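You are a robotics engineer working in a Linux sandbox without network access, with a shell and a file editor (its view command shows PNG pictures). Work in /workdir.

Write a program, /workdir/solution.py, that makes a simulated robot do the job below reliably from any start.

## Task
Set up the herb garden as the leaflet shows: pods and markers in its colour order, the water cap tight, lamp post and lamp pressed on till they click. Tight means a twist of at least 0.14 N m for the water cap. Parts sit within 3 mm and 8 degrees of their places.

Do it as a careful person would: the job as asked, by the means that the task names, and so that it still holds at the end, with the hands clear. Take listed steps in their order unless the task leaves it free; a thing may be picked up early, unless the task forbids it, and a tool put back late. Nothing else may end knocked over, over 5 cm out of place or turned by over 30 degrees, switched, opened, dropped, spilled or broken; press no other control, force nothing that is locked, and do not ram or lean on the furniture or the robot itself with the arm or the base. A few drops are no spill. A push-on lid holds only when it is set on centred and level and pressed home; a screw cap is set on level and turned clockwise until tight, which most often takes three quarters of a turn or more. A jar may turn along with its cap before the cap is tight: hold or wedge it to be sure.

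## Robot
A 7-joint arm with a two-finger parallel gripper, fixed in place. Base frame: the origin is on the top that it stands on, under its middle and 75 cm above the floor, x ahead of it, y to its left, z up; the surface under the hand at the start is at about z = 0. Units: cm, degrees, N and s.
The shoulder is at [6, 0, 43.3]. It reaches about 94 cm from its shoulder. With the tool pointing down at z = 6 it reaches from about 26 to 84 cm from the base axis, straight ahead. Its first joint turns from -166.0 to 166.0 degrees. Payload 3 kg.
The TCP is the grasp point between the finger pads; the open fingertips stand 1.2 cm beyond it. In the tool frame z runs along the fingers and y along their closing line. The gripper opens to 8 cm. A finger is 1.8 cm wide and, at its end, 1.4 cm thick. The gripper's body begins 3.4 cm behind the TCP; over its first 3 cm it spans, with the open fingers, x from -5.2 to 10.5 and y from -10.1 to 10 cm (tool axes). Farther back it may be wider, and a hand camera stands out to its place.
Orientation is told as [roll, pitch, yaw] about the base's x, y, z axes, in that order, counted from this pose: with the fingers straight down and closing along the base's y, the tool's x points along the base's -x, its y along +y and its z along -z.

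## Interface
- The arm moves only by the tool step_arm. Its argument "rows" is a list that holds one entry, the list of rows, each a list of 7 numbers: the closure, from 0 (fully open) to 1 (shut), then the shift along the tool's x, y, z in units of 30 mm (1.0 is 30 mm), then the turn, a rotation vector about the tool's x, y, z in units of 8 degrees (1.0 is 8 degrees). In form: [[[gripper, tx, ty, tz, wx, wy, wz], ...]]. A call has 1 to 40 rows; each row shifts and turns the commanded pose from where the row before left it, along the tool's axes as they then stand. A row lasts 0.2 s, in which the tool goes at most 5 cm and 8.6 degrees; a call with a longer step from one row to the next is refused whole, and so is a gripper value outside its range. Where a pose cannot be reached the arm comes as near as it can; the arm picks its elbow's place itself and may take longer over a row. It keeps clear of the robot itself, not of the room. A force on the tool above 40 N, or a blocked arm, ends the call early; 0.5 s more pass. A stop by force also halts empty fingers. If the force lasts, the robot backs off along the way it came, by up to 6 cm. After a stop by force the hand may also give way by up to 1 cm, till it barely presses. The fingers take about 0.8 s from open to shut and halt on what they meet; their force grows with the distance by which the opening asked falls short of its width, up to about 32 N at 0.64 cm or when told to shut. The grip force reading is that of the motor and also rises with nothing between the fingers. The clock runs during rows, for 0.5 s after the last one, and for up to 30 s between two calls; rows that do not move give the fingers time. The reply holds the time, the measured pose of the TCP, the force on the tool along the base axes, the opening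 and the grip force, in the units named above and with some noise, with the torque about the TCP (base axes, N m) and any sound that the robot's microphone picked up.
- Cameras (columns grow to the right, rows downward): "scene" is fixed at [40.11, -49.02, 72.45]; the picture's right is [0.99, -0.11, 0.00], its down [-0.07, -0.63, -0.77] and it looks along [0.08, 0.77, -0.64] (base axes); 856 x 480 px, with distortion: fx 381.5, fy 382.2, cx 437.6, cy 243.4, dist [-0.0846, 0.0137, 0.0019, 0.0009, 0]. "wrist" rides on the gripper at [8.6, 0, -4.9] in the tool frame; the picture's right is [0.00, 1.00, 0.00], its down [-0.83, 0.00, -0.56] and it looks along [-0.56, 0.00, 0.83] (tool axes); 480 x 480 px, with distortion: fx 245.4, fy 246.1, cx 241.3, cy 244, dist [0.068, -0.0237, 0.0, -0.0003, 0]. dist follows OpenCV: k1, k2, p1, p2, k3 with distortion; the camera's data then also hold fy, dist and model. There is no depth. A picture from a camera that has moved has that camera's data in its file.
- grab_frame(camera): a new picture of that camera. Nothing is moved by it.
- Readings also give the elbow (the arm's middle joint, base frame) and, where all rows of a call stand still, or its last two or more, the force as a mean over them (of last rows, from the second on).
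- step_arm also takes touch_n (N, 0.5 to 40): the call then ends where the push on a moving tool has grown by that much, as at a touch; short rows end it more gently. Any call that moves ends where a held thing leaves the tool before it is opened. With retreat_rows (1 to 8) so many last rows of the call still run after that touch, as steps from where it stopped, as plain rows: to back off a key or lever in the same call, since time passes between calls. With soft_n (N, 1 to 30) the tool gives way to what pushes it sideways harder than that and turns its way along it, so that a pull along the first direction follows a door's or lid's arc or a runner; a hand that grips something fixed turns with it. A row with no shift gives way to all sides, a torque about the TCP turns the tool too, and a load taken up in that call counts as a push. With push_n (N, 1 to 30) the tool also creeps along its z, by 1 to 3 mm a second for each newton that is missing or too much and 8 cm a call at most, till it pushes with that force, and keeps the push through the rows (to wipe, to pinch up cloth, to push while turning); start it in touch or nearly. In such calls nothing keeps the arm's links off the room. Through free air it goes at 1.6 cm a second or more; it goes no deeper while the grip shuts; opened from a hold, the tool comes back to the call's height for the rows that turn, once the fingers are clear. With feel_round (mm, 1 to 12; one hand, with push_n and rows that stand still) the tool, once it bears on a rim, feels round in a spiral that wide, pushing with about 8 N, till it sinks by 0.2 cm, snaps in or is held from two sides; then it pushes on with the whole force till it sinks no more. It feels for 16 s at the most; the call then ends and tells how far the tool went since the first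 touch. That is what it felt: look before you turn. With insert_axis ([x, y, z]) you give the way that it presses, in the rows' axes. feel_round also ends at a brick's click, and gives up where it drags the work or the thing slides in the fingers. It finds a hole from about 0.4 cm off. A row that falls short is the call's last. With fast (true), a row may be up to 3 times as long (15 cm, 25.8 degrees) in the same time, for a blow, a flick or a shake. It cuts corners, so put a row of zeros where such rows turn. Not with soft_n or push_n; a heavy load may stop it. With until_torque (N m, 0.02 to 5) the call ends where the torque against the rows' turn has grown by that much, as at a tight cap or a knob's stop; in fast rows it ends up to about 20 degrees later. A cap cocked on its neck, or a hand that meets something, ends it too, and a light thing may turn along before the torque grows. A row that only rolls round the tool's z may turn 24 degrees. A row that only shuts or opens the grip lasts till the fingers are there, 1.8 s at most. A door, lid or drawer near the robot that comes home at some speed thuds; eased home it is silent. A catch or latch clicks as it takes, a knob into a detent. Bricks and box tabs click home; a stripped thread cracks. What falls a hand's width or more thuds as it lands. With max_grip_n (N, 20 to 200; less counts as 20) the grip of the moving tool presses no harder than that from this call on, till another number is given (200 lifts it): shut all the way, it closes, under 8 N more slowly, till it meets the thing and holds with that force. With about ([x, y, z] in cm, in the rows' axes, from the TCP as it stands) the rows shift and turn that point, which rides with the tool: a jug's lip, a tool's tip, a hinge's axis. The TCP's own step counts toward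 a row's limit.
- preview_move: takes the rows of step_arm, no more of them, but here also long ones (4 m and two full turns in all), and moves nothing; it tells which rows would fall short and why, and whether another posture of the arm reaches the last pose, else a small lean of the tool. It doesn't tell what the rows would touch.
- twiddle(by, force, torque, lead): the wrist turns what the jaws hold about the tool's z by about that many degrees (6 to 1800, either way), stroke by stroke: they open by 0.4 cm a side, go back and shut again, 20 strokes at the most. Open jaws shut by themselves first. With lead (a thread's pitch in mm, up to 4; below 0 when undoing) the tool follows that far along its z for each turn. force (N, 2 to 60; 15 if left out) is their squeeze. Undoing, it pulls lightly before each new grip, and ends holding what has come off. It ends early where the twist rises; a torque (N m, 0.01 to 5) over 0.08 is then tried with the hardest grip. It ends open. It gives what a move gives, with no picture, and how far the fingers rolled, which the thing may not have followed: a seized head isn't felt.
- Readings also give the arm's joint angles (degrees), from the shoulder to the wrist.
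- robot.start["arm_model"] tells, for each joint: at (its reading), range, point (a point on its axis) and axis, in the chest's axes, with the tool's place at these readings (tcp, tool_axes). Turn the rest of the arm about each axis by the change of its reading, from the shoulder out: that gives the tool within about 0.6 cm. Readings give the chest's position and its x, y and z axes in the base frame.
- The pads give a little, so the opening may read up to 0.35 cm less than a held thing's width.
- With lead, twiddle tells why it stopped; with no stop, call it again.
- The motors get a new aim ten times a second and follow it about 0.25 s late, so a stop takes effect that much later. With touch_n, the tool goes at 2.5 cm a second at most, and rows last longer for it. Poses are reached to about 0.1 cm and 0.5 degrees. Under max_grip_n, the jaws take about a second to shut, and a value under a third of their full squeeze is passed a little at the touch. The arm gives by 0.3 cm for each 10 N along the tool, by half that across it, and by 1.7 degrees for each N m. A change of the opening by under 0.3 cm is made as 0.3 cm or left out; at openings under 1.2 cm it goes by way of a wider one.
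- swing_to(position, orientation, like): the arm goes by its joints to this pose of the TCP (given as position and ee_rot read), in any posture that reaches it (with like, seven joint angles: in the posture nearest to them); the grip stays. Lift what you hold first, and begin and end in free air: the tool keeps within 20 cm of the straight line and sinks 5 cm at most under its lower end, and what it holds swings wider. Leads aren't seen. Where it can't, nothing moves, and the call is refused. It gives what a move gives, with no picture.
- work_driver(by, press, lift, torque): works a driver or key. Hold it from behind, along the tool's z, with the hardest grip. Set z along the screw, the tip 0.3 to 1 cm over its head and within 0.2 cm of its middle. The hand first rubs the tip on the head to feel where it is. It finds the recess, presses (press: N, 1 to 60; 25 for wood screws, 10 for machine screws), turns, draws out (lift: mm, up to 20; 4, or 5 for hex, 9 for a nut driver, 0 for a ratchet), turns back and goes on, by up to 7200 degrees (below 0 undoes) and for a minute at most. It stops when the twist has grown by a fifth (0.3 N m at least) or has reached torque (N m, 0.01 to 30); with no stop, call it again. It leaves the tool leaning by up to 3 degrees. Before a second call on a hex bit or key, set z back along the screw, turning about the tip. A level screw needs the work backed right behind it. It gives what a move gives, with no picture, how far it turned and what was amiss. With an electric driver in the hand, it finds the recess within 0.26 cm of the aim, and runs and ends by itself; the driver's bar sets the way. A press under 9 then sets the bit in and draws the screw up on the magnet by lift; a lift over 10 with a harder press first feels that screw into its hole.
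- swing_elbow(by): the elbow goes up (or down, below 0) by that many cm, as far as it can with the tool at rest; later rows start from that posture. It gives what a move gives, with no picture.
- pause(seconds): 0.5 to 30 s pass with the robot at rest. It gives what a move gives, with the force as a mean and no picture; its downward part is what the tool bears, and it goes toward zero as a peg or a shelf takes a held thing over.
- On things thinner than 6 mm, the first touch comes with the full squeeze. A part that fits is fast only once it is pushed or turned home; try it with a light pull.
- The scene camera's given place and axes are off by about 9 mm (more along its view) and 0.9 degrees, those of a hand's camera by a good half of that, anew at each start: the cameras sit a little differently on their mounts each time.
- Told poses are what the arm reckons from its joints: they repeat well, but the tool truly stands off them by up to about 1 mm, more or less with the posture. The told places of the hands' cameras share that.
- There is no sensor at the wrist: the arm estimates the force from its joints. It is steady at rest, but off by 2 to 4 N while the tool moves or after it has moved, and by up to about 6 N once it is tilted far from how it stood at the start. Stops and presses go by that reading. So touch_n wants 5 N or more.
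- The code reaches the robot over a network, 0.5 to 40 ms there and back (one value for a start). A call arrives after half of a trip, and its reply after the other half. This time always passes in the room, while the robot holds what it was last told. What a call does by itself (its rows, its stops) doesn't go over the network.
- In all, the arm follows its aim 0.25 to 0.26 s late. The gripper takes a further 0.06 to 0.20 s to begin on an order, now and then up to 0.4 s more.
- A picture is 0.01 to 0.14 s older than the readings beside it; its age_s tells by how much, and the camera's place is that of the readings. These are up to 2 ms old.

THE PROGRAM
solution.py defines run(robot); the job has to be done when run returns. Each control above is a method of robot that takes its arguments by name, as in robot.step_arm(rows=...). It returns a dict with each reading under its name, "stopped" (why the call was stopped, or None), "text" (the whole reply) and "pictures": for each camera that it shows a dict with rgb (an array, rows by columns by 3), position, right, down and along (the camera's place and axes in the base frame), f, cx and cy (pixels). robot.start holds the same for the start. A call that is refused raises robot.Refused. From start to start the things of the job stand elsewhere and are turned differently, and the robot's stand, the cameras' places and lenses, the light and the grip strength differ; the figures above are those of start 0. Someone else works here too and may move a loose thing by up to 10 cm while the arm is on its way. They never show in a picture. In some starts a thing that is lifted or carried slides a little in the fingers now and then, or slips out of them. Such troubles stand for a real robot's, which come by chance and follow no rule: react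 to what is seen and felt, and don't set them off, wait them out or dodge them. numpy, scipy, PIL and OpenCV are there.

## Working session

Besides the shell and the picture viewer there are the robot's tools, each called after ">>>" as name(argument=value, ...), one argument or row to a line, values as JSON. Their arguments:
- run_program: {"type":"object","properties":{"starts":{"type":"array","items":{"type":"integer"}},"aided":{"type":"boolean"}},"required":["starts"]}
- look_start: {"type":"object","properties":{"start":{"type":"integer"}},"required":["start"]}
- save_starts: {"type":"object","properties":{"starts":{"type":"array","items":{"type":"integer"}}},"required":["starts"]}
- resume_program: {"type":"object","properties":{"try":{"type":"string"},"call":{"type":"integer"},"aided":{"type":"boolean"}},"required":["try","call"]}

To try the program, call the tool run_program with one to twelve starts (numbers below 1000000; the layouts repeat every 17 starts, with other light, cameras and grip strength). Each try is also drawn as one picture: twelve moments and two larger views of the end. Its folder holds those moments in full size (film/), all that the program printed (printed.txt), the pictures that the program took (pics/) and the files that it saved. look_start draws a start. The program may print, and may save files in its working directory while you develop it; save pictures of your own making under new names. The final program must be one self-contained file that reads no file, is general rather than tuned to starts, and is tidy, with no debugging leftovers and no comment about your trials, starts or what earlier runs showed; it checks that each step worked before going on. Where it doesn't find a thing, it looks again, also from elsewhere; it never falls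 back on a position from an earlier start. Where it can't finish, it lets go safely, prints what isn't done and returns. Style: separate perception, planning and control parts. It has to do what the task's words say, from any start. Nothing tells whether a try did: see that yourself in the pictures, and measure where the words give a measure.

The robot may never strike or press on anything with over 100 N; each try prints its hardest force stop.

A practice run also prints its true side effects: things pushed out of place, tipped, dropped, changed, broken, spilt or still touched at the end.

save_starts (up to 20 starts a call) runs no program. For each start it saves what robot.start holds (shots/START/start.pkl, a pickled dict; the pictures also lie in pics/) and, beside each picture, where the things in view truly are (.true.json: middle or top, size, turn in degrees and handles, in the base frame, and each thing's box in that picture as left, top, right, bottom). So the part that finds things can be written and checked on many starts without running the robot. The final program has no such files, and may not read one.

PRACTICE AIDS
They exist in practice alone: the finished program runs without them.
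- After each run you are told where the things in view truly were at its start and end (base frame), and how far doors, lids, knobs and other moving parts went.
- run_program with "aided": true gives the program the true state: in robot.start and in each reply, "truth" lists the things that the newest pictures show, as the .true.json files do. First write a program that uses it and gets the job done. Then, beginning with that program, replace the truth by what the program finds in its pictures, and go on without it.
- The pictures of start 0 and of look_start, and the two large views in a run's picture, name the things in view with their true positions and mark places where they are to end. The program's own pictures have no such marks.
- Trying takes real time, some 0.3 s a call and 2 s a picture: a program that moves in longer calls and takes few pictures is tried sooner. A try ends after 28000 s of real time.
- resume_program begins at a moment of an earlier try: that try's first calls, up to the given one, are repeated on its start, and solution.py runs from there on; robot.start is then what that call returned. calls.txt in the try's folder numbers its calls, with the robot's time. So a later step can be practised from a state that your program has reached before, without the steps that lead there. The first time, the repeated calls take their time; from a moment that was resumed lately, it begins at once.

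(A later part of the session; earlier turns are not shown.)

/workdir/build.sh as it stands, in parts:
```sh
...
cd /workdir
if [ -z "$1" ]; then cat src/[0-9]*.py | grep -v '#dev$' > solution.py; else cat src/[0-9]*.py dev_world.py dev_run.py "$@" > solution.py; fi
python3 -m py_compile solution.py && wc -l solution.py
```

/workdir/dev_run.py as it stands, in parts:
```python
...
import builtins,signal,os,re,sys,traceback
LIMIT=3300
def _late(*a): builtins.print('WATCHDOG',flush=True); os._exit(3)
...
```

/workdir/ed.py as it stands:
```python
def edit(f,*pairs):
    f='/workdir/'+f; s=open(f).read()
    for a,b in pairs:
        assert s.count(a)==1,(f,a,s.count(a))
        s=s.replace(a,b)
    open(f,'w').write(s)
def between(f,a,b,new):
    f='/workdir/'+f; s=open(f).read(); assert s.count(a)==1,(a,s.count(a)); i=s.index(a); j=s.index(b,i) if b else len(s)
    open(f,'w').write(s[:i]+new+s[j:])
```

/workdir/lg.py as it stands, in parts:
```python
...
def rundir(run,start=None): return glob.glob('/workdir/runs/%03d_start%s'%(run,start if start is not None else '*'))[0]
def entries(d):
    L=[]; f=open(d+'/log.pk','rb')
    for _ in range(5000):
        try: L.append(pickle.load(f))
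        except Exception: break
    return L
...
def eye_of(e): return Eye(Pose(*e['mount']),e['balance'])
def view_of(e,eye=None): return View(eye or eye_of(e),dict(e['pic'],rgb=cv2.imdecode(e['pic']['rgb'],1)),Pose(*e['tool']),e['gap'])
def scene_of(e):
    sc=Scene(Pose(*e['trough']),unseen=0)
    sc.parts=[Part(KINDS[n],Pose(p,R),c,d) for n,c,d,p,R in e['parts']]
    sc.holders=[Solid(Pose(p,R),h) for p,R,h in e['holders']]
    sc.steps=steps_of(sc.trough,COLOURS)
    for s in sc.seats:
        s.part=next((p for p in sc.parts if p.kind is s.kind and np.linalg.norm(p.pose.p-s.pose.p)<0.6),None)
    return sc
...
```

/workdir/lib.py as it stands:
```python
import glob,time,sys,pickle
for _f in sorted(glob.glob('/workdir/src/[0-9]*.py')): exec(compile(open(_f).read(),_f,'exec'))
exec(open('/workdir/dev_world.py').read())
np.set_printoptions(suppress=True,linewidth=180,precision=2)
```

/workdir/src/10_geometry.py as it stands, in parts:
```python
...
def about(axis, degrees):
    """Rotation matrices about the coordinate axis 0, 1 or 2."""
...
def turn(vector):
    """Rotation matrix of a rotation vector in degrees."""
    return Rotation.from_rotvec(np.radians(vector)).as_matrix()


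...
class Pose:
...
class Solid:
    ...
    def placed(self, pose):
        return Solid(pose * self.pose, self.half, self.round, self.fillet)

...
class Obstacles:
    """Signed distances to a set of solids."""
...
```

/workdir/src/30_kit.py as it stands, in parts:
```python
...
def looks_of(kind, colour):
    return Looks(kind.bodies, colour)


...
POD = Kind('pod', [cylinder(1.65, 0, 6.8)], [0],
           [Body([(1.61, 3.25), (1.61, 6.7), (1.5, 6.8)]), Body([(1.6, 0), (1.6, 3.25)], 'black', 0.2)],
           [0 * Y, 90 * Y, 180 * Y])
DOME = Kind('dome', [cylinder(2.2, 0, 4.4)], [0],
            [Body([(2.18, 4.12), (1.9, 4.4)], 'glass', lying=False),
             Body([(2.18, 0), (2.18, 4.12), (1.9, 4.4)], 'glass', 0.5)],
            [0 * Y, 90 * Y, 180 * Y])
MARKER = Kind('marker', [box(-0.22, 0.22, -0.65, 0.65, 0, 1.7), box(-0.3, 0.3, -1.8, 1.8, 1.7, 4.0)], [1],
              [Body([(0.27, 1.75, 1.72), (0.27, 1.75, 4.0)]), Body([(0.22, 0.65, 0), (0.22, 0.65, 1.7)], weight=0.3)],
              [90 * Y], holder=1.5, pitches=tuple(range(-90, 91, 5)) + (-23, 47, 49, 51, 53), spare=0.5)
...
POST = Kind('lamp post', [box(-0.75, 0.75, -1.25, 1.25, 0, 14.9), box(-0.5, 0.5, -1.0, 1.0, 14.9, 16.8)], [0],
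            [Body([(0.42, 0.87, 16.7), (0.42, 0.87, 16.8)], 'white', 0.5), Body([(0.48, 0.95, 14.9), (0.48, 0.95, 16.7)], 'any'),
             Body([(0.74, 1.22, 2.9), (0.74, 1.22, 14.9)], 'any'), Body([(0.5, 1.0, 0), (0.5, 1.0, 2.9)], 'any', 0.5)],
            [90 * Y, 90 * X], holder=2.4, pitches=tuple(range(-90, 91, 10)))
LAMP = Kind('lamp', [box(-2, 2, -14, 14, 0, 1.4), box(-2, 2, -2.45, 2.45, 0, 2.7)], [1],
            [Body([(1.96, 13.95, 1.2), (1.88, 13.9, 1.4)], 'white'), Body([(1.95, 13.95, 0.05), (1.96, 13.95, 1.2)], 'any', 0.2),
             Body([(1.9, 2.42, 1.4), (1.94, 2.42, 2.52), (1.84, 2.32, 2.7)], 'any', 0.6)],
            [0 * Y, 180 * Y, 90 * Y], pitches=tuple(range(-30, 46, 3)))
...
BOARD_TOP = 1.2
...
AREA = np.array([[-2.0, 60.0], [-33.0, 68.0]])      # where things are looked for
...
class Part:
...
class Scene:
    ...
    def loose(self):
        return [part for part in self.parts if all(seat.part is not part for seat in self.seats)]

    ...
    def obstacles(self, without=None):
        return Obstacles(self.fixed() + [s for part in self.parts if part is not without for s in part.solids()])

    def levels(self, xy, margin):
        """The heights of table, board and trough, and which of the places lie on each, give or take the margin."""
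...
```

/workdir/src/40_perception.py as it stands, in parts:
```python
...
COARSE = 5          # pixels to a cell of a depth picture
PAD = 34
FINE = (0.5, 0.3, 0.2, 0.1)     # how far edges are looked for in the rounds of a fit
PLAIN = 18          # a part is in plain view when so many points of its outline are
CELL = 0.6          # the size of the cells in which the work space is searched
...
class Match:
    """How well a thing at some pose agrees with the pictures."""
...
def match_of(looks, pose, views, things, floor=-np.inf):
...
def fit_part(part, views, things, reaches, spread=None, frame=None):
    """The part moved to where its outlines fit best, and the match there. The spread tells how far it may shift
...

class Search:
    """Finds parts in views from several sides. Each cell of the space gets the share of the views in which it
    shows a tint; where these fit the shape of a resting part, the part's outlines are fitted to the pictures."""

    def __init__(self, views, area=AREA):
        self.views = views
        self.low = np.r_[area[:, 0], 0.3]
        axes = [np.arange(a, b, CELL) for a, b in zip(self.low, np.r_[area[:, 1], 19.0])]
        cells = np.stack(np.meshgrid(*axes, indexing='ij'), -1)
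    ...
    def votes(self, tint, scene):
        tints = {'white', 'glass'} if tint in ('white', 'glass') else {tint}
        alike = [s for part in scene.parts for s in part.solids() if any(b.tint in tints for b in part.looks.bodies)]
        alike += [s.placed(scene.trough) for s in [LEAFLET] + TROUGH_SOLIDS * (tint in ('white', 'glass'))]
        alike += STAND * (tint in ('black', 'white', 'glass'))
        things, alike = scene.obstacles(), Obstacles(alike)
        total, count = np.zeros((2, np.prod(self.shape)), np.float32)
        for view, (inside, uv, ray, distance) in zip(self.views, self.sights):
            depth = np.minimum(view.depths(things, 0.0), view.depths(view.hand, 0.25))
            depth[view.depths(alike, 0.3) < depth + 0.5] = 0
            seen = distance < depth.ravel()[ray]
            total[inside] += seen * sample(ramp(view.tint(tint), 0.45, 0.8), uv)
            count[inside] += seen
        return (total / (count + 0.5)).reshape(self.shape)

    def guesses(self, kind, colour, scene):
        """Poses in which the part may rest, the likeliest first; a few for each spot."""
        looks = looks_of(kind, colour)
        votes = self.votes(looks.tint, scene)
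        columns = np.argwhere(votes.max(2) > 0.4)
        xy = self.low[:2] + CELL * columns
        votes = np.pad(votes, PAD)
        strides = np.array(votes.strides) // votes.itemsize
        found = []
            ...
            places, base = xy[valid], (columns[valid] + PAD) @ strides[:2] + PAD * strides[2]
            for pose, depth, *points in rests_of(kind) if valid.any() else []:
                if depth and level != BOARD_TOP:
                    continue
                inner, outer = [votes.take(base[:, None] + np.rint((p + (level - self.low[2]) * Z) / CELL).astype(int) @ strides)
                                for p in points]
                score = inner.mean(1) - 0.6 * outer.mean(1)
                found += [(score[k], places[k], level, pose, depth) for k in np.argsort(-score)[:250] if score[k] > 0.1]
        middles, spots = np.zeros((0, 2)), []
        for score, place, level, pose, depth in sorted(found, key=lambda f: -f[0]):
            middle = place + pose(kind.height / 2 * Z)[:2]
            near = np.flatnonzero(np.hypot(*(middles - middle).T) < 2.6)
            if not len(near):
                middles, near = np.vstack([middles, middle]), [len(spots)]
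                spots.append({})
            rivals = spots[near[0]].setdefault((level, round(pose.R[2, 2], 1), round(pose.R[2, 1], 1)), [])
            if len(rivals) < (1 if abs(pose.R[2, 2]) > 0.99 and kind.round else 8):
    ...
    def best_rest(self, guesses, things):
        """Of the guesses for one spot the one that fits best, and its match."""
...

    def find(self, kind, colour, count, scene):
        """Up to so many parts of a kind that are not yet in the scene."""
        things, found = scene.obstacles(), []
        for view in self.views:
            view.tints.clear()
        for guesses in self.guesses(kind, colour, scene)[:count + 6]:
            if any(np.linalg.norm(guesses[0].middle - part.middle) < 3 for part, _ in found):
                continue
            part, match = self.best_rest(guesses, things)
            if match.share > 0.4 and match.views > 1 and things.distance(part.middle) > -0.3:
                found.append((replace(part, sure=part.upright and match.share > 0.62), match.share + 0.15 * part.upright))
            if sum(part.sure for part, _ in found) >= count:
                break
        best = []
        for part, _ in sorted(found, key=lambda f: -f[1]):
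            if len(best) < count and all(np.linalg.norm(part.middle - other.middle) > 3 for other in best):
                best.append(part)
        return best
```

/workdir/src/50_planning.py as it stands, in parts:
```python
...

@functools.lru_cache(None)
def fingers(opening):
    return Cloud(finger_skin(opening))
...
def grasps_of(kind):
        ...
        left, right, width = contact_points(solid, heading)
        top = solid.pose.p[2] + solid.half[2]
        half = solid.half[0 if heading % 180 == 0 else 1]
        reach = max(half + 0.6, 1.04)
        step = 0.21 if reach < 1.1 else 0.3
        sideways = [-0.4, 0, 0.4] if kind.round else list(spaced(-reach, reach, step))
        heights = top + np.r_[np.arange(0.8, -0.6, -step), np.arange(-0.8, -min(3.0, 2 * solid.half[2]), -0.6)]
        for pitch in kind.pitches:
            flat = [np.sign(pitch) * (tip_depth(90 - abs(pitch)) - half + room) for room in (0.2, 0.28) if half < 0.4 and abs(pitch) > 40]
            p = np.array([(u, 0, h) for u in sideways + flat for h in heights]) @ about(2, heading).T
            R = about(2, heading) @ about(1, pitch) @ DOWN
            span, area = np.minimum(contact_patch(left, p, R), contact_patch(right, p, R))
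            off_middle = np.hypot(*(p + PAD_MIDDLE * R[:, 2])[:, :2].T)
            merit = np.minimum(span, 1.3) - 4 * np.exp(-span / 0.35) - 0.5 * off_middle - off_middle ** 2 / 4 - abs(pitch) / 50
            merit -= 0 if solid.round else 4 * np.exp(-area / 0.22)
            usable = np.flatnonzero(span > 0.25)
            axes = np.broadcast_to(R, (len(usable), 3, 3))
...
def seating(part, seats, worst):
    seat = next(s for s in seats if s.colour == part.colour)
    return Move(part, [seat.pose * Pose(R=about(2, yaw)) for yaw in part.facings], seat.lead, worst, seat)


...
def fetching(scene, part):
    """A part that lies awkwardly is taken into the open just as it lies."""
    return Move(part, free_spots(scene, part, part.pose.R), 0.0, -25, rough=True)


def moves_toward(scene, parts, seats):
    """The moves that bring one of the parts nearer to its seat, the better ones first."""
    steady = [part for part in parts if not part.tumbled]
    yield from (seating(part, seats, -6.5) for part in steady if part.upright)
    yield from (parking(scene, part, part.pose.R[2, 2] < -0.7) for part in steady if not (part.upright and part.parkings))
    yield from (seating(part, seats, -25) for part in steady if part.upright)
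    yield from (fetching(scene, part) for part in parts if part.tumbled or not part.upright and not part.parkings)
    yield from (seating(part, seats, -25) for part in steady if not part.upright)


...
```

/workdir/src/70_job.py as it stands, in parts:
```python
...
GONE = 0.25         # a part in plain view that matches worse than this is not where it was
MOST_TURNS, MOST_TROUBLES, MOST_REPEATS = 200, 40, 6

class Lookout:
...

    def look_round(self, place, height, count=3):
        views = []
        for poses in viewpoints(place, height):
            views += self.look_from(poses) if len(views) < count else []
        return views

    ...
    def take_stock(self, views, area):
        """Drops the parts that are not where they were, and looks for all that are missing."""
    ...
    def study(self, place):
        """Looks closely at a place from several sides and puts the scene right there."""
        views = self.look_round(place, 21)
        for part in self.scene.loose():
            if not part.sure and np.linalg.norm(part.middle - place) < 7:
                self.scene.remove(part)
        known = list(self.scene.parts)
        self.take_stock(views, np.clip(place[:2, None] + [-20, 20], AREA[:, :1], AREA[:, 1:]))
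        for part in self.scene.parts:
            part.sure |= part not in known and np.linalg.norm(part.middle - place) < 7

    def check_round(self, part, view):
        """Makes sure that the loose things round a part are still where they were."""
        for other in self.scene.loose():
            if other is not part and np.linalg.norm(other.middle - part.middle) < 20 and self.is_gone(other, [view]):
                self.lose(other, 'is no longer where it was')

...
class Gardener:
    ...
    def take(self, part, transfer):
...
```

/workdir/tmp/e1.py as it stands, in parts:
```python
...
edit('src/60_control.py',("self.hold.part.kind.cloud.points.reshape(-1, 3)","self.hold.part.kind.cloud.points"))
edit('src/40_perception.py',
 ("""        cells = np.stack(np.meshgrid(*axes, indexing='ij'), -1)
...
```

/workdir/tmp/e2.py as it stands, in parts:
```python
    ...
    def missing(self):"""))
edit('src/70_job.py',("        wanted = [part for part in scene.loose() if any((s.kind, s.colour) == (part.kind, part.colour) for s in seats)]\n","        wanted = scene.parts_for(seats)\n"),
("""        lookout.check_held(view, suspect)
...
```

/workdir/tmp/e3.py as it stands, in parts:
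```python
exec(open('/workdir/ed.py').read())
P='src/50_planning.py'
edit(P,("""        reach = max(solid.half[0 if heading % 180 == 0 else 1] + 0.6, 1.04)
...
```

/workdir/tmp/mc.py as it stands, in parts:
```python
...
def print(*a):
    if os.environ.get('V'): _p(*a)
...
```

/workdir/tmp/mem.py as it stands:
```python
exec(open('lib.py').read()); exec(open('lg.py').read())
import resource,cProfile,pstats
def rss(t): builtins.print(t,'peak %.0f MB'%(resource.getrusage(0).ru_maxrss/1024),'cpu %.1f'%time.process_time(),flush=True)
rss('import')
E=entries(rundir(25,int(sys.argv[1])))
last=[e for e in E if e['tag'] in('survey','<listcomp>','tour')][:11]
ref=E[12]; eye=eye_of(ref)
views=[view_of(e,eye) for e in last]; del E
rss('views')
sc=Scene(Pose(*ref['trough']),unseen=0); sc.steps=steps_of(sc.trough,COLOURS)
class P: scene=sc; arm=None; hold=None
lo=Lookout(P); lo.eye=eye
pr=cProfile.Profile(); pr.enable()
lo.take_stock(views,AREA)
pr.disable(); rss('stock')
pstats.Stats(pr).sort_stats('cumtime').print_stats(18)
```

```bash
cd /workdir && (T=170 timeout 300 python3 tmp/mc.py MARKER 40 5 > tmp/a.txt 2>&1 & (for k in POT DOME CAP GAUGE; do T=40 timeout 100 python3 tmp/mc.py $k 9 3; done) > tmp/b.txt 2>&1; wait); cat tmp/a.txt tmp/b.txt | cut -c1-220
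```

```text
marker [29.7  0.8  9.1] ax [ 0.3 -1.   0. ] | marker>rough -6 (3s) | marker>st -5 (1s) | marker>seat -1 (1s)
marker [ 27.5 -15.8   1.5] ax [-0.7  0.7  0. ] | marker>rough -5 (1s) | marker>st -5 (1s) | marker>seat -1 (2s)
marker [33.1 -3.   1.5] ax [ 1.  -0.3  0. ] | marker>rough -7 (1s) | marker>st -5 (1s) | marker>seat -1 (1s)
marker [ 39.9 -13.3   1.5] ax [ 0.7 -0.7  0. ] | marker>st -6 (1s) | marker>seat -1 (1s)
marker [20.8 38.   1.5] ax [0.9 0.5 0. ] | marker>st -7 (1s) | marker>seat -1 (1s)
marker [ 35.7 -18.8   1.5] ax [-0.3  1.   0. ] | marker>st -5 (1s) | marker>seat -1 (1s)
marker [39.1  1.5  9.1] ax [-0.9  0.5  0. ] | marker>st -7 (1s) | marker>seat -1 (1s)
marker [24.1 33.2  1.5] ax [ 0.3 -1.   0. ] | marker>rough -7 (1s) | marker>st -5 (1s) | marker>seat -1 (1s)
marker [ 42.9 -12.6   1.5] ax [-1.  0.  0.] | marker>rough -5 (1s) | marker>st -5 (1s) | marker>seat -1 (1s)
marker [43.   6.4  9.1] ax [-0.5  0.9  0. ] | marker>st -9 (1s) | marker>seat -1 (1s)
marker [22.8 28.9  1.5] ax [-1.  -0.3  0. ] | marker>st -6 (1s) | marker>seat -1 (1s)
marker [18.5 24.9  1.5] ax [-0.5  0.9  0. ] | marker>st -10 (1s) | marker>seat -1 (1s)
marker [37.4 -5.3  1.5] ax [ 0.9 -0.5  0. ] | marker>rough -12 (1s) | marker>st -5 (1s) | marker>seat -1 (1s)
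marker [25.4 26.3  1.5] ax [0.7 0.7 0. ] | lamp>st -5 (6s) | p post>rough -4 (9s) | marker>rough -12 (1s) | marker>st -5 (1s) | marker>seat -1 (1s)
marker [37.7 -7.9  1.5] ax [ 0.9 -0.5  0. ] | marker>rough -7 (1s) | marker>st -5 (1s) | marker>seat -1 (1s)
marker [ 27.5 -18.2   1.5] ax [-1.   0.3  0. ] | marker>rough -6 (1s) | marker>st -5 (1s) | marker>seat -1 (1s)
marker [42.7 40.8  1.5] ax [-0.7 -0.7  0. ] | marker>rough -9 (1s) | marker>st -7 (1s) | marker>seat -1 (1s)
marker [19.6 34.1  1.5] ax [ 1.  -0.3  0. ] | marker>rough -6 (1s) | marker>st -5 (1s) | marker>seat -1 (2s)
marker [17.7 35.4  1.5] ax [-0.7  0.7  0. ] | marker>st -5 (1s) | marker>seat -1 (1s)
marker [29.7 -2.3  9.1] ax [0.7 0.7 0. ] | marker>st -5 (1s) | marker>seat -1 (1s)
marker [18.9 36.7  1.5] ax [-1.  -0.3  0. ] | marker>st -5 (1s) | marker>seat -1 (1s)
marker [ 17.4 -18.3   0.3] ax [-0.9  0.5  0. ] | marker>rough -10 (1s) | marker>st -5 (1s) | marker>seat -1 (1s)
marker [42.3 37.3  9.1] ax [-0.5  0.9  0. ] | marker>rough -6 (1s) | marker>st -5 (1s) | marker>seat -1 (1s)
marker [ 16.  -15.5   1.5] ax [-1.  0.  0.] |  gauge>st -7 (6s) | marker>rough -14 (1s) | marker>st -5 (1s) | marker>seat -1 (1s)
marker [43.   5.2  9.1] ax [-0.9  0.5  0. ] | marker>st -7 (1s) | marker>seat -2 (2s)
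marker [20.3 43.6  1.5] ax [0.3 1.  0. ] | marker>st -6 (1s) | marker>seat -1 (1s)
marker [ 17.  -17.6   1.5] ax [-0.7  0.7  0. ] | marker>rough -12 (1s) | marker>st -5 (1s) | marker>seat -1 (1s)
marker [30.5  9.8  9.1] ax [0.5 0.9 0. ] | marker>st -11 (1s) | marker>seat -1 (1s)
marker [42.6 -5.5  1.5] ax [-1.   0.3  0. ] | marker>rough -5 (1s) | marker>st -5 (1s) | marker>seat -1 (1s)
marker [41.3  5.2  9.1] ax [ 1.  -0.3  0. ] | marker>st -5 (1s) | marker>seat -1 (2s)
marker [40.  -3.   1.5] ax [1.  0.3 0. ] | marker>rough -8 (1s) | marker>st -5 (1s) | marker>seat -1 (1s)
marker [17.5 36.5  1.5] ax [ 0.5 -0.9  0. ] | marker>st -5 (1s) | marker>seat -1 (2s)
marker [ 29.7 -10.6   1.5] ax [-0. -1.  0.] | marker>st -6 (1s) | marker>seat -1 (2s)
marker [25.4 36.7  1.5] ax [0.5 0.9 0. ] | marker>rough -6 (1s) | marker>st -5 (1s) | marker>seat -1 (2s)
marker [ 25.3 -13.4   1.5] ax [ 0.3 -1.   0. ] | marker>rough -6 (1s) | marker>st -5 (1s) | marker>seat -1 (2s)
marker [ 27.6 -17.2   1.5] ax [0.3 1.  0. ] | marker>rough -5 (1s) | marker>st -5 (1s) | marker>seat -1 (2s)
marker [ 37.5 -16.4   1.5] ax [ 0.9 -0.5  0. ] | marker>st -6 (1s) | marker>seat -1 (1s)
marker [34.1 -1.1  1.5] ax [ 0.9 -0.5  0. ] | marker>rough -11 (1s) | marker>st -5 (1s) | marker>seat -1 (1s)
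marker [40.7 41.   1.5] ax [0.3 1.  0. ] | marker>st -6 (1s) | marker>seat -1 (1s)
marker [36.1 -6.8  1.5] ax [-0.5  0.9  0. ] | marker>st -12 (1s) | marker>seat -1 (1s)
net pot [28.1  8.  11.2] ax [0.9 0.5 0.1] | et pot>st -1 (0s) | et pot>seat -1 (1s)
net pot [41.4 16.8 11.2] ax [-0.3  1.   0.1] | et pot>st -1 (0s) | et pot>seat -1 (1s)
net pot [36.4 39.5  3.6] ax [ 0.3 -1.   0.1] | et pot>rough -4 (1s) | et pot>st -3 (0s) | et pot>seat -1 (1s)
net pot [32.6 43.1  4.1] ax [0. 0. 1.] | et pot>seat -1 (1s)
net pot [35.5 43.6  3.6] ax [ 0.5 -0.9  0.1] | et pot>st -7 (1s) | et pot>seat -1 (1s)
net pot [38.8 -2.  11.7] ax [0. 0. 1.] | et pot>seat -2 (2s)
net pot [42.2 15.9 11.7] ax [ 0.  0. -1.] | et pot>rough -8 (3s) | et pot>st -5 (0s) | et pot>seat -1 (1s)
net pot [37.5 -3.6  3.6] ax [1.  0.3 0.1] | et pot>rough -4 (1s) | et pot>st -3 (0s) | et pot>seat -1 (1s)
net pot [30.1 37.   3.6] ax [-1.   0.   0.1] | et pot>rough -6 (1s) | et pot>st -0 (0s) | et pot>seat -1 (1s)
dome [ 31.9 -12.1   3.4] ax [ 0.  0. -1.] | dome>rough -4 (8s) | dome>st -6 (0s) | dome>seat 1 (0s)
dome [30.  11.2 11. ] ax [1.  0.3 0. ] | dome>st -6 (0s) | dome>seat 0 (1s)
dome [ 23.8 -12.3   3.4] ax [1. 0. 0.] | dome>st -5 (0s) | dome>seat 0 (2s)
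dome [25.4 29.8  3.4] ax [-0.9 -0.5  0. ] | dome>st -5 (1s) | dome>seat 0 (1s)
dome [36.5 39.3  3.4] ax [ 0.3 -1.   0. ] | dome>rough -4 (1s) | dome>st -2 (0s) | dome>seat 0 (1s)
dome [19.9 40.7  3.4] ax [0. 1. 0.] | dome>st -1 (0s) | dome>seat 1 (1s)
dome [ 36.  -12.7   3.4] ax [-0.3 -1.   0. ] | dome>st -2 (0s) | dome>seat 0 (2s)
dome [29.1 29.3 11. ] ax [0.7 0.7 0. ] | dome>st -4 (0s) | dome>seat 0 (1s)
dome [35.5 43.5  3.4] ax [ 0.5 -0.9  0. ] | dome>rough -2 (0s) | dome>st -1 (0s) | dome>seat 0 (1s)
water cap [42.7 -0.1  2.2] ax [ 0.  0. -1.] | er cap>rough -9 (2s) | er cap>st -5 (0s) | er cap>seat -1 (1s)
water cap [24.1 38.2  2.2] ax [ 0.  0. -1.] | er cap>rough -5 (6s) | er cap>st -6 (0s) | er cap>seat -1 (1s)
water cap [ 37.4 -16.1   2.2] ax [ 0.  0. -1.] | er cap>rough -5 (9s) | er cap>st -6 (0s) | er cap>seat -1 (1s)
water cap [21.  21.7  3. ] ax [-1.  0.  0.] | er cap>rough -5 (1s) | er cap>seat -4 (0s)
water cap [38.8  9.   9.8] ax [ 0.  0. -1.] | er cap>rough -5 (6s) | er cap>seat -2 (1s)
water cap [ 40.5 -11.6   2.1] ax [0. 0. 1.] | er cap>seat -1 (1s)
water cap [28.9 -8.8  3. ] ax [-0.7  0.7  0. ] | er cap>rough -3 (1s) | er cap>st -6 (1s) | er cap>seat -1 (1s)
water cap [19.9 42.8  2.2] ax [ 0.  0. -1.] | er cap>rough -5 (10s) | er cap>st -6 (1s) | er cap>seat -1 (1s)
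float gauge [36.4 42.2  1.8] ax [-1.  0.  0.] | NOPLAN 1s
float gauge [15.  43.3  1.8] ax [-0.7 -0.7  0. ] |  gauge>rough -2 (0s) |  gauge>rough -2 (0s) |  gauge>rough -2 (0s) |  gauge>rough -2 (1s) |  gauge>rough -2 (1s) |  gauge>rough -2 (0s) |  gauge>rough -2 (1s)
float gauge [21.3 34.3  1.8] ax [-0.3  1.   0. ] |  gauge>rough -7 (0s) |  gauge>rough -2 (0s) |  gauge>rough -2 (0s) |  gauge>rough -2 (0s) |  gauge>rough -2 (0s) |  gauge>rough -2 (0s) |  gauge>rough -2 (0s)
float gauge [17.9 35.6  1.8] ax [-0.9  0.5  0. ] |  gauge>rough -2 (0s) |  gauge>rough -2 (0s) |  gauge>rough -2 (0s) |  gauge>rough -2 (0s) |  gauge>rough -2 (0s) |  gauge>rough -2 (0s) |  gauge>rough -2 (0s)
float gauge [23.4 36.9  1.8] ax [-1.   0.3  0. ] |  gauge>rough -3 (0s) |  gauge>rough -2 (0s) |  gauge>rough -2 (0s) |  gauge>rough -2 (0s) |  gauge>rough -2 (0s) |  gauge>rough -2 (0s) |  gauge>rough -2 (0s)
float gauge [36.9 17.7  9.4] ax [1.  0.3 0. ] | NOPLAN 1s
float gauge [21.  35.6  1.8] ax [-0.3 -1.   0. ] |  gauge>rough -5 (0s) |  gauge>rough -2 (0s) |  gauge>rough -2 (0s) |  gauge>rough -2 (0s) |  gauge>rough -2 (0s) |  gauge>rough -2 (0s) |  gauge>rough -2 (0s)
float gauge [ 39.9 -10.1   1.8] ax [-0.3 -1.   0. ] |  gauge>rough -3 (0s) |  gauge>rough -2 (0s) |  gauge>rough -2 (0s) |  gauge>rough -2 (0s) |  gauge>rough -2 (0s) |  gauge>rough -2 (0s) |  gauge>rough -2 (0s)
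float gauge [35.5 -4.5  1.8] ax [-1.  -0.3  0. ] |  gauge>rough -7 (0s) |  gauge>rough -2 (0s) |  gauge>rough -2 (0s) |  gauge>rough -2 (0s) |  gauge>rough -2 (0s) |  gauge>rough -2 (0s) |  gauge>rough -2 (0s)
```

```bash
cd /workdir && cat > tmp/e4.py <<'E'
exec(open('/workdir/ed.py').read())
edit('src/50_planning.py',("if half < 0.4 and abs(pitch) > 40]","if half < 0.7 and abs(pitch) > 40]"))
P='src/40_perception.py'
between(P,"@functools.lru_cache(None)\ndef rests_of","class Search:",'''def probes_of(bodies, pose, floor):
    """Points inside the bodies, and points round them."""
    corners = pose(np.vstack([b.corners for b in bodies]))
    points = np.random.default_rng(0).uniform(corners.min(0) - 1.5, corners.max(0) + 1.5, (20000, 3))
    points = points[points[:, 2] > floor]
    distance = Obstacles([b.solid.placed(pose) for b in bodies]).distance(points)
    return points[distance < 0.15 + 0.3 * distance.min()][:40], points[abs(distance - 1.0) < 0.2]


@functools.lru_cache(None)
def rests_of(kind):
    """The ways in which a kind of part can rest with its anchor over the origin: the pose and the depth in a holder,
    points that then show the part's tint and points round them that don't."""
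    looks = looks_of(kind, 'own')
    found = []
    for tilt, depth in [(tilt, 0.0) for tilt in kind.tilts] + [(0 * Y, kind.holder)] * (kind.holder > 0):
        R = turn(tilt)
        standing = abs(R[2, 2]) > 0.99
        corners = looks.corners @ R.T
        pose = Pose(-(R @ looks.anchor) * [1, 1, 0] - (corners[:, 2].min() - 0.2 * (kind is MARKER and standing)) * Z, R)
        bodies = [b for b in looks.bodies if b.tint == looks.tint or not standing and b.tint == 'any']
        inner, outer = probes_of(bodies[:1] if kind is DOME and standing else bodies, pose, depth)
        outer = outer[outer[:, 2] > inner[:, 2].mean()][:40]
        turns = [0] if standing and kind.round else range(0, 180 if standing else 360, 6 if kind in (LAMP, POST) else 15)
        found += [(Pose(R=about(2, yaw)) * pose, depth, inner @ about(2, yaw).T, outer @ about(2, yaw).T) for yaw in turns]
    return found


''')
between(P,"    def guesses(self, kind, colour, scene):","        middles, spots = ",'''    def guesses(self, kind, colour, scene, votes):
        """Poses in which the part may rest, the likeliest first; a few for each spot."""
        columns = np.argwhere(votes.max(2) > 0.4)
        xy = self.low[:2] + CELL * columns
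        found = []
        for level, valid in scene.levels(xy, 0.6):
            places, cells = xy[valid], np.c_[columns[valid], np.zeros(valid.sum(), int)]
            for pose, depth, *points in rests_of(kind) if valid.any() else []:
                if depth and level != BOARD_TOP:
                    continue
                score = likeness(votes, cells, *(p + (level - self.low[2]) * Z for p in points))
                found += [(score[k], places[k], level, pose, depth) for k in np.argsort(-score)[:250] if score[k] > 0.1]
''')
edit(P,("class Search:",'''def likeness(votes, cells, inner, outer):
    """For each cell: how well the votes round it agree with a shape, given by points inside and round it."""
    strides = np.array(votes.strides) // votes.itemsize
    inner, outer = (votes.take((cells @ strides)[:, None] + np.rint(p / CELL).astype(int) @ strides, mode='wrap') for p in (inner, outer))
    return inner.mean(1) - 0.6 * outer.mean(1)


class Search:'''),
("        return (total / (count + 0.5)).reshape(self.shape)","        return np.pad((total / (count + 0.5)).reshape(self.shape), (0, PAD))"),
("PAD = 34\n","PAD = 34            # empty cells round the searched space\n"))
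between(P,"    def find(self, kind","        best = []",'''    def tumbled(self, kind, colour, votes, things):
        """The best fit of a part that need not rest flat on a top, and its match."""
        looks = looks_of(kind, colour)
        bodies = [b for b in looks.bodies if b.tint in (looks.tint, 'any')]
        centre = np.vstack([b.corners for b in bodies]).mean(0)
        inner, outer = probes_of(bodies, Pose(-centre), -np.inf)
        cells = np.argwhere(votes > 0.6)
        cells = cells[::1 + len(cells) // 1500]
        guesses = []
        for R in Rotation.random(500, 0).as_matrix() if len(cells) else []:
            score = likeness(votes, cells, inner @ R.T, outer[:60] @ R.T)
            guesses.append((score.max(), Part(kind, Pose(self.low + CELL * cells[score.argmax()] - R @ centre, R), colour)))
        distinct = []
        for score, part in sorted(guesses, key=lambda f: -f[0]):
            axes = [2] if kind.round else [0, 2]
            if len(distinct) < 14 and score > 0.2 and all(
                    np.linalg.norm(part.middle - other.middle) > 1.5 or (abs(part.pose.R[:, 0] @ other.pose.R[:, 0]) < 0.93 and 0 in axes)
                    or part.pose.R[:, 2] @ other.pose.R[:, 2] < 0.93 for other in distinct):
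                distinct.append(part)
        fits = [fit_part(part, self.views, things, (1.0, 0.7, 0.5) + FINE, (1, 1, 1, 20, 20, 20), Pose(part.middle)) for part in distinct]
        part, match = max(fits, key=lambda f: f[1].share, default=(None, Match(0, 0, 0)))
        return part and replace(part, tumbled=True, sure=False), match

    def find(self, kind, colour, count, scene):
        """Up to so many parts of a kind that are not yet in the scene."""
        for view in self.views:
            view.tints.clear()
        things, votes, found = scene.obstacles(), self.votes(looks_of(kind, colour).tint, scene), []
        for guesses in self.guesses(kind, colour, scene, votes)[:count + 6]:
            if any(np.linalg.norm(guesses[0].middle - part.middle) < 3 for part, _ in found):
                continue
            part, match = self.best_rest(guesses, things)
            if match.share > 0.4 and match.views > 1 and things.distance(part.middle) > -0.3:
                found.append((replace(part, sure=part.upright and match.share > 0.62), match.share + 0.15 * part.upright))
            if sum(part.sure for part, _ in found) >= count:
                break
        if sum(merit > 0.7 for _, merit in found) < count:
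            part, match = self.tumbled(kind, colour, votes, things)
            print('      tumbled', part, part and (part.middle, part.pose.R[:, 2]), match, [m for _, m in found]) #dev
            if match.share > 0.55 and match.views > 1:
                found.append((part, match.share - 0.15))
''')
E
python3 tmp/e4.py && cat > tmp/t1.py <<'E'
exec(open('lib.py').read()); exec(open('lg.py').read())
for run,start,kind,colour in ((25,42,MARKER,'red'),(23,34,POD,'yellow')):
    E=entries(rundir(run,start)); ids=[k for k,e in enumerate(E) if e['tag'] in ('look_round','study')]
    print(ids[:12]); ids=ids[:3]; sc=scene_of(E[ids[0]]); eye=eye_of(E[ids[0]]); views=[view_of(E[k],eye) for k in ids]
    sc.parts=[p for p in sc.parts if (p.kind,p.colour)!=(kind,colour)]
    s=Search(views,np.array([[10,50.],[0,45]])); t=time.time()
    for p in s.find(kind,colour,1,sc): print('rest',p.middle,p.pose.R[:,2],match_of(p.looks,p.pose,views,sc.obstacles()),time.time()-t)
    t=time.time(); p,m=s.tumbled(kind,colour,s.votes(looks_of(kind,colour).tint,sc),sc.obstacles()); print('tumbled',p and (p.middle,p.pose.R[:,2],p.pose.R[:,0]),m,time.time()-t)
E
(timeout 200 python3 tmp/t1.py; T=20 timeout 100 python3 tmp/mc.py GAUGE 5 4 ) > tmp/a.txt 2>&1 & timeout 200 python3 tmp/mem.py 73 2>&1 | cut -c1-150 | head -28; wait; cat tmp/a.txt
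```

```text
import peak 83 MB cpu 0.5
views peak 140 MB cpu 0.6
      track [-0.  0.] 0.01 0.99 1061
      found water cap [17.55 16.19  2.1 ] axis [0. 0. 1.] yaw 0 0.0 True
      found float gauge [ 22.53 -12.82   6.2 ] axis [0. 0. 1.] yaw 0 2.4 True
      found green pod [17.47 41.2   4.6 ] axis [0. 0. 1.] yaw 0 0.0 True
      found red pod [30.49 45.31  4.6 ] axis [0. 0. 1.] yaw 0 0.0 True
      found yellow pod [36.11 43.72  4.6 ] axis [0. 0. 1.] yaw 0 0.0 False
      found purple pod [22.19 32.18  4.6 ] axis [0. 0. 1.] yaw 0 0.0 True
      found green marker [18.05 -0.84  3.4 ] axis [0. 0. 1.] yaw 1 1.5 True
      found red marker [18.01  9.17  3.4 ] axis [0. 0. 1.] yaw 0 1.5 True
      found yellow marker [18.02 -5.84  3.4 ] axis [0. 0. 1.] yaw 1 1.5 True
      found purple marker [18.04  4.16  3.4 ] axis [0. 0. 1.] yaw -0 1.5 True
      found lamp [24.46 13.66  2.5 ] axis [0. 0. 1.] yaw -0 0.0 True
      found dome [38.   -5.38  3.4 ] axis [0. 0. 1.] yaw 0 0.0 True
      found dome [31.04 -4.58  3.4 ] axis [0. 0. 1.] yaw 0 0.0 True
      found dome [ 30.85 -15.32   3.4 ] axis [0. 0. 1.] yaw 0 0.0 True
      found dome [ 44.17 -15.71   3.4 ] axis [0. 0. 1.] yaw 0 0.0 True
      found lamp post [17.5  24.69  9.6 ] axis [0. 0. 1.] yaw 179 2.4 True
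      found net pot [39.07 51.17  4.1 ] axis [0. 0. 1.] yaw 0 0.0 True
      found net pot [10.91 47.29  2.9 ] axis [0. 0. 1.] yaw 0 0.0 True
      found net pot [30.98 54.16  4.1 ] axis [0. 0. 1.] yaw 0 0.0 True
      found net pot [24.   43.17  4.1 ] axis [0. 0. 1.] yaw 0 0.0 True
   missing []
stock peak 236 MB cpu 18.1
         7019422 function calls (7019238 primitive calls) in 17.450 seconds

   Ordered by: cumulative time
[16, 17, 18, 40, 41, 42, 46, 47, 48, 49, 50, 51]
rest [20.3  18.35  1.54] [ 0.28 -0.96  0.  ] Match(share=(0.81), visible=(29.4), views=3) 0.61
tumbled (array([20.29, 18.4 ,  1.77]), array([ 0.23, -0.97,  0.02]), array([ 0.17,  0.02, -0.99])) Match(share=(0.76), visible=(53.0), views=3) 0.75
[23, 24, 25, 48, 49, 50, 51, 52, 53, 86, 87, 88]
rest [10.11 33.04  3.4 ] [0. 0. 1.] Match(share=(0.88), visible=(156.2), views=3) 0.28
tumbled (array([10.1 , 33.04,  3.33]), array([ 0.01, -0.01,  1.  ]), array([-0.04, -1.  , -0.01])) Match(share=(0.90), visible=(156.4), views=3) 0.88
float gauge [ 43.3 -12.9   1.8] ax [ 0.7 -0.7  0. ] |  gauge>rough -5 (0s) |  gauge>seat -6 (0s)
float gauge [37.9 44.   1.8] ax [ 0.7 -0.7  0. ] |  gauge>rough -3 (0s) |  gauge>seat -6 (0s)
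float gauge [43.1 40.5  1.8] ax [-0.9  0.5  0. ] |  gauge>rough -9 (0s) |  gauge>seat -6 (0s)
float gauge [34.3 -9.6  1.8] ax [-0.9 -0.5  0. ] |  gauge>rough -3 (0s) |  gauge>rough -2 (0s) |  gauge>rough -2 (0s) |  gauge>seat -7 (0s)
float gauge [29.5 42.4  1.8] ax [-1.   0.3  0. ] |  gauge>rough -3 (0s) |  gauge>seat -7 (0s)
```

```bash
cd /workdir && cat > tmp/e5.py <<'E'
exec(open('/workdir/ed.py').read())
edit('src/50_planning.py',("""    yield from (fetching(scene, part) for part in parts if part.tumbled or""","""    yield from (seating(part, seats, -10) for part in steady if not part.upright)
    yield from (fetching(scene, part) for part in parts if part.tumbled or"""))
between('src/70_job.py',"        views = self.look_round(place, 21)","    def check_round",'''        views, scene = self.look_round(place, 21), self.scene
        doubtful = [part for part in scene.loose() if not part.sure and np.linalg.norm(part.middle - place) < 7]
        known = scene.parts = [part for part in scene.parts if part not in doubtful]
        scene.parts = list(known)
        self.take_stock(views, np.clip(place[:2, None] + [-25, 25], AREA[:, :1], AREA[:, 1:]))
        for part in scene.parts:
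            if part not in known and np.linalg.norm(part.middle - place) < 7:
                part.sure = True
                part.parkings = max((old.parkings for old in doubtful if old.kind is part.kind), default=0)

''')
edit('src/70_job.py',("""        known = scene.parts = [part for part in scene.parts if part not in doubtful]
""","""        known = [part for part in scene.parts if part not in doubtful]
"""),("MOST_REPEATS = 200, 40, 6","MOST_REPEATS = 140, 40, 6"))
edit('dev_run.py',("LIMIT=3300","LIMIT=4800"))
E
python3 tmp/e5.py && ./build.sh ex/none.py
S="6 14" A=0 B=3 timeout 100 python3 tmp/plan.py
```

```text
2598 solution.py
6 15s net -1, net -1, net -1, net_>st -3, net_>st -1, net -1, yel -1, gre -1, red -1, pur_>st -1, pur -1, dom 1, dom -0, dom 0, dom_>st -4, dom 0
14 14s net -1, net -1, net -1, net_>st -1, net -2, yel -1, red -1, gre -2, pur -2, dom 1, dom 0, dom -1, dom_>st -1, dom 0
```

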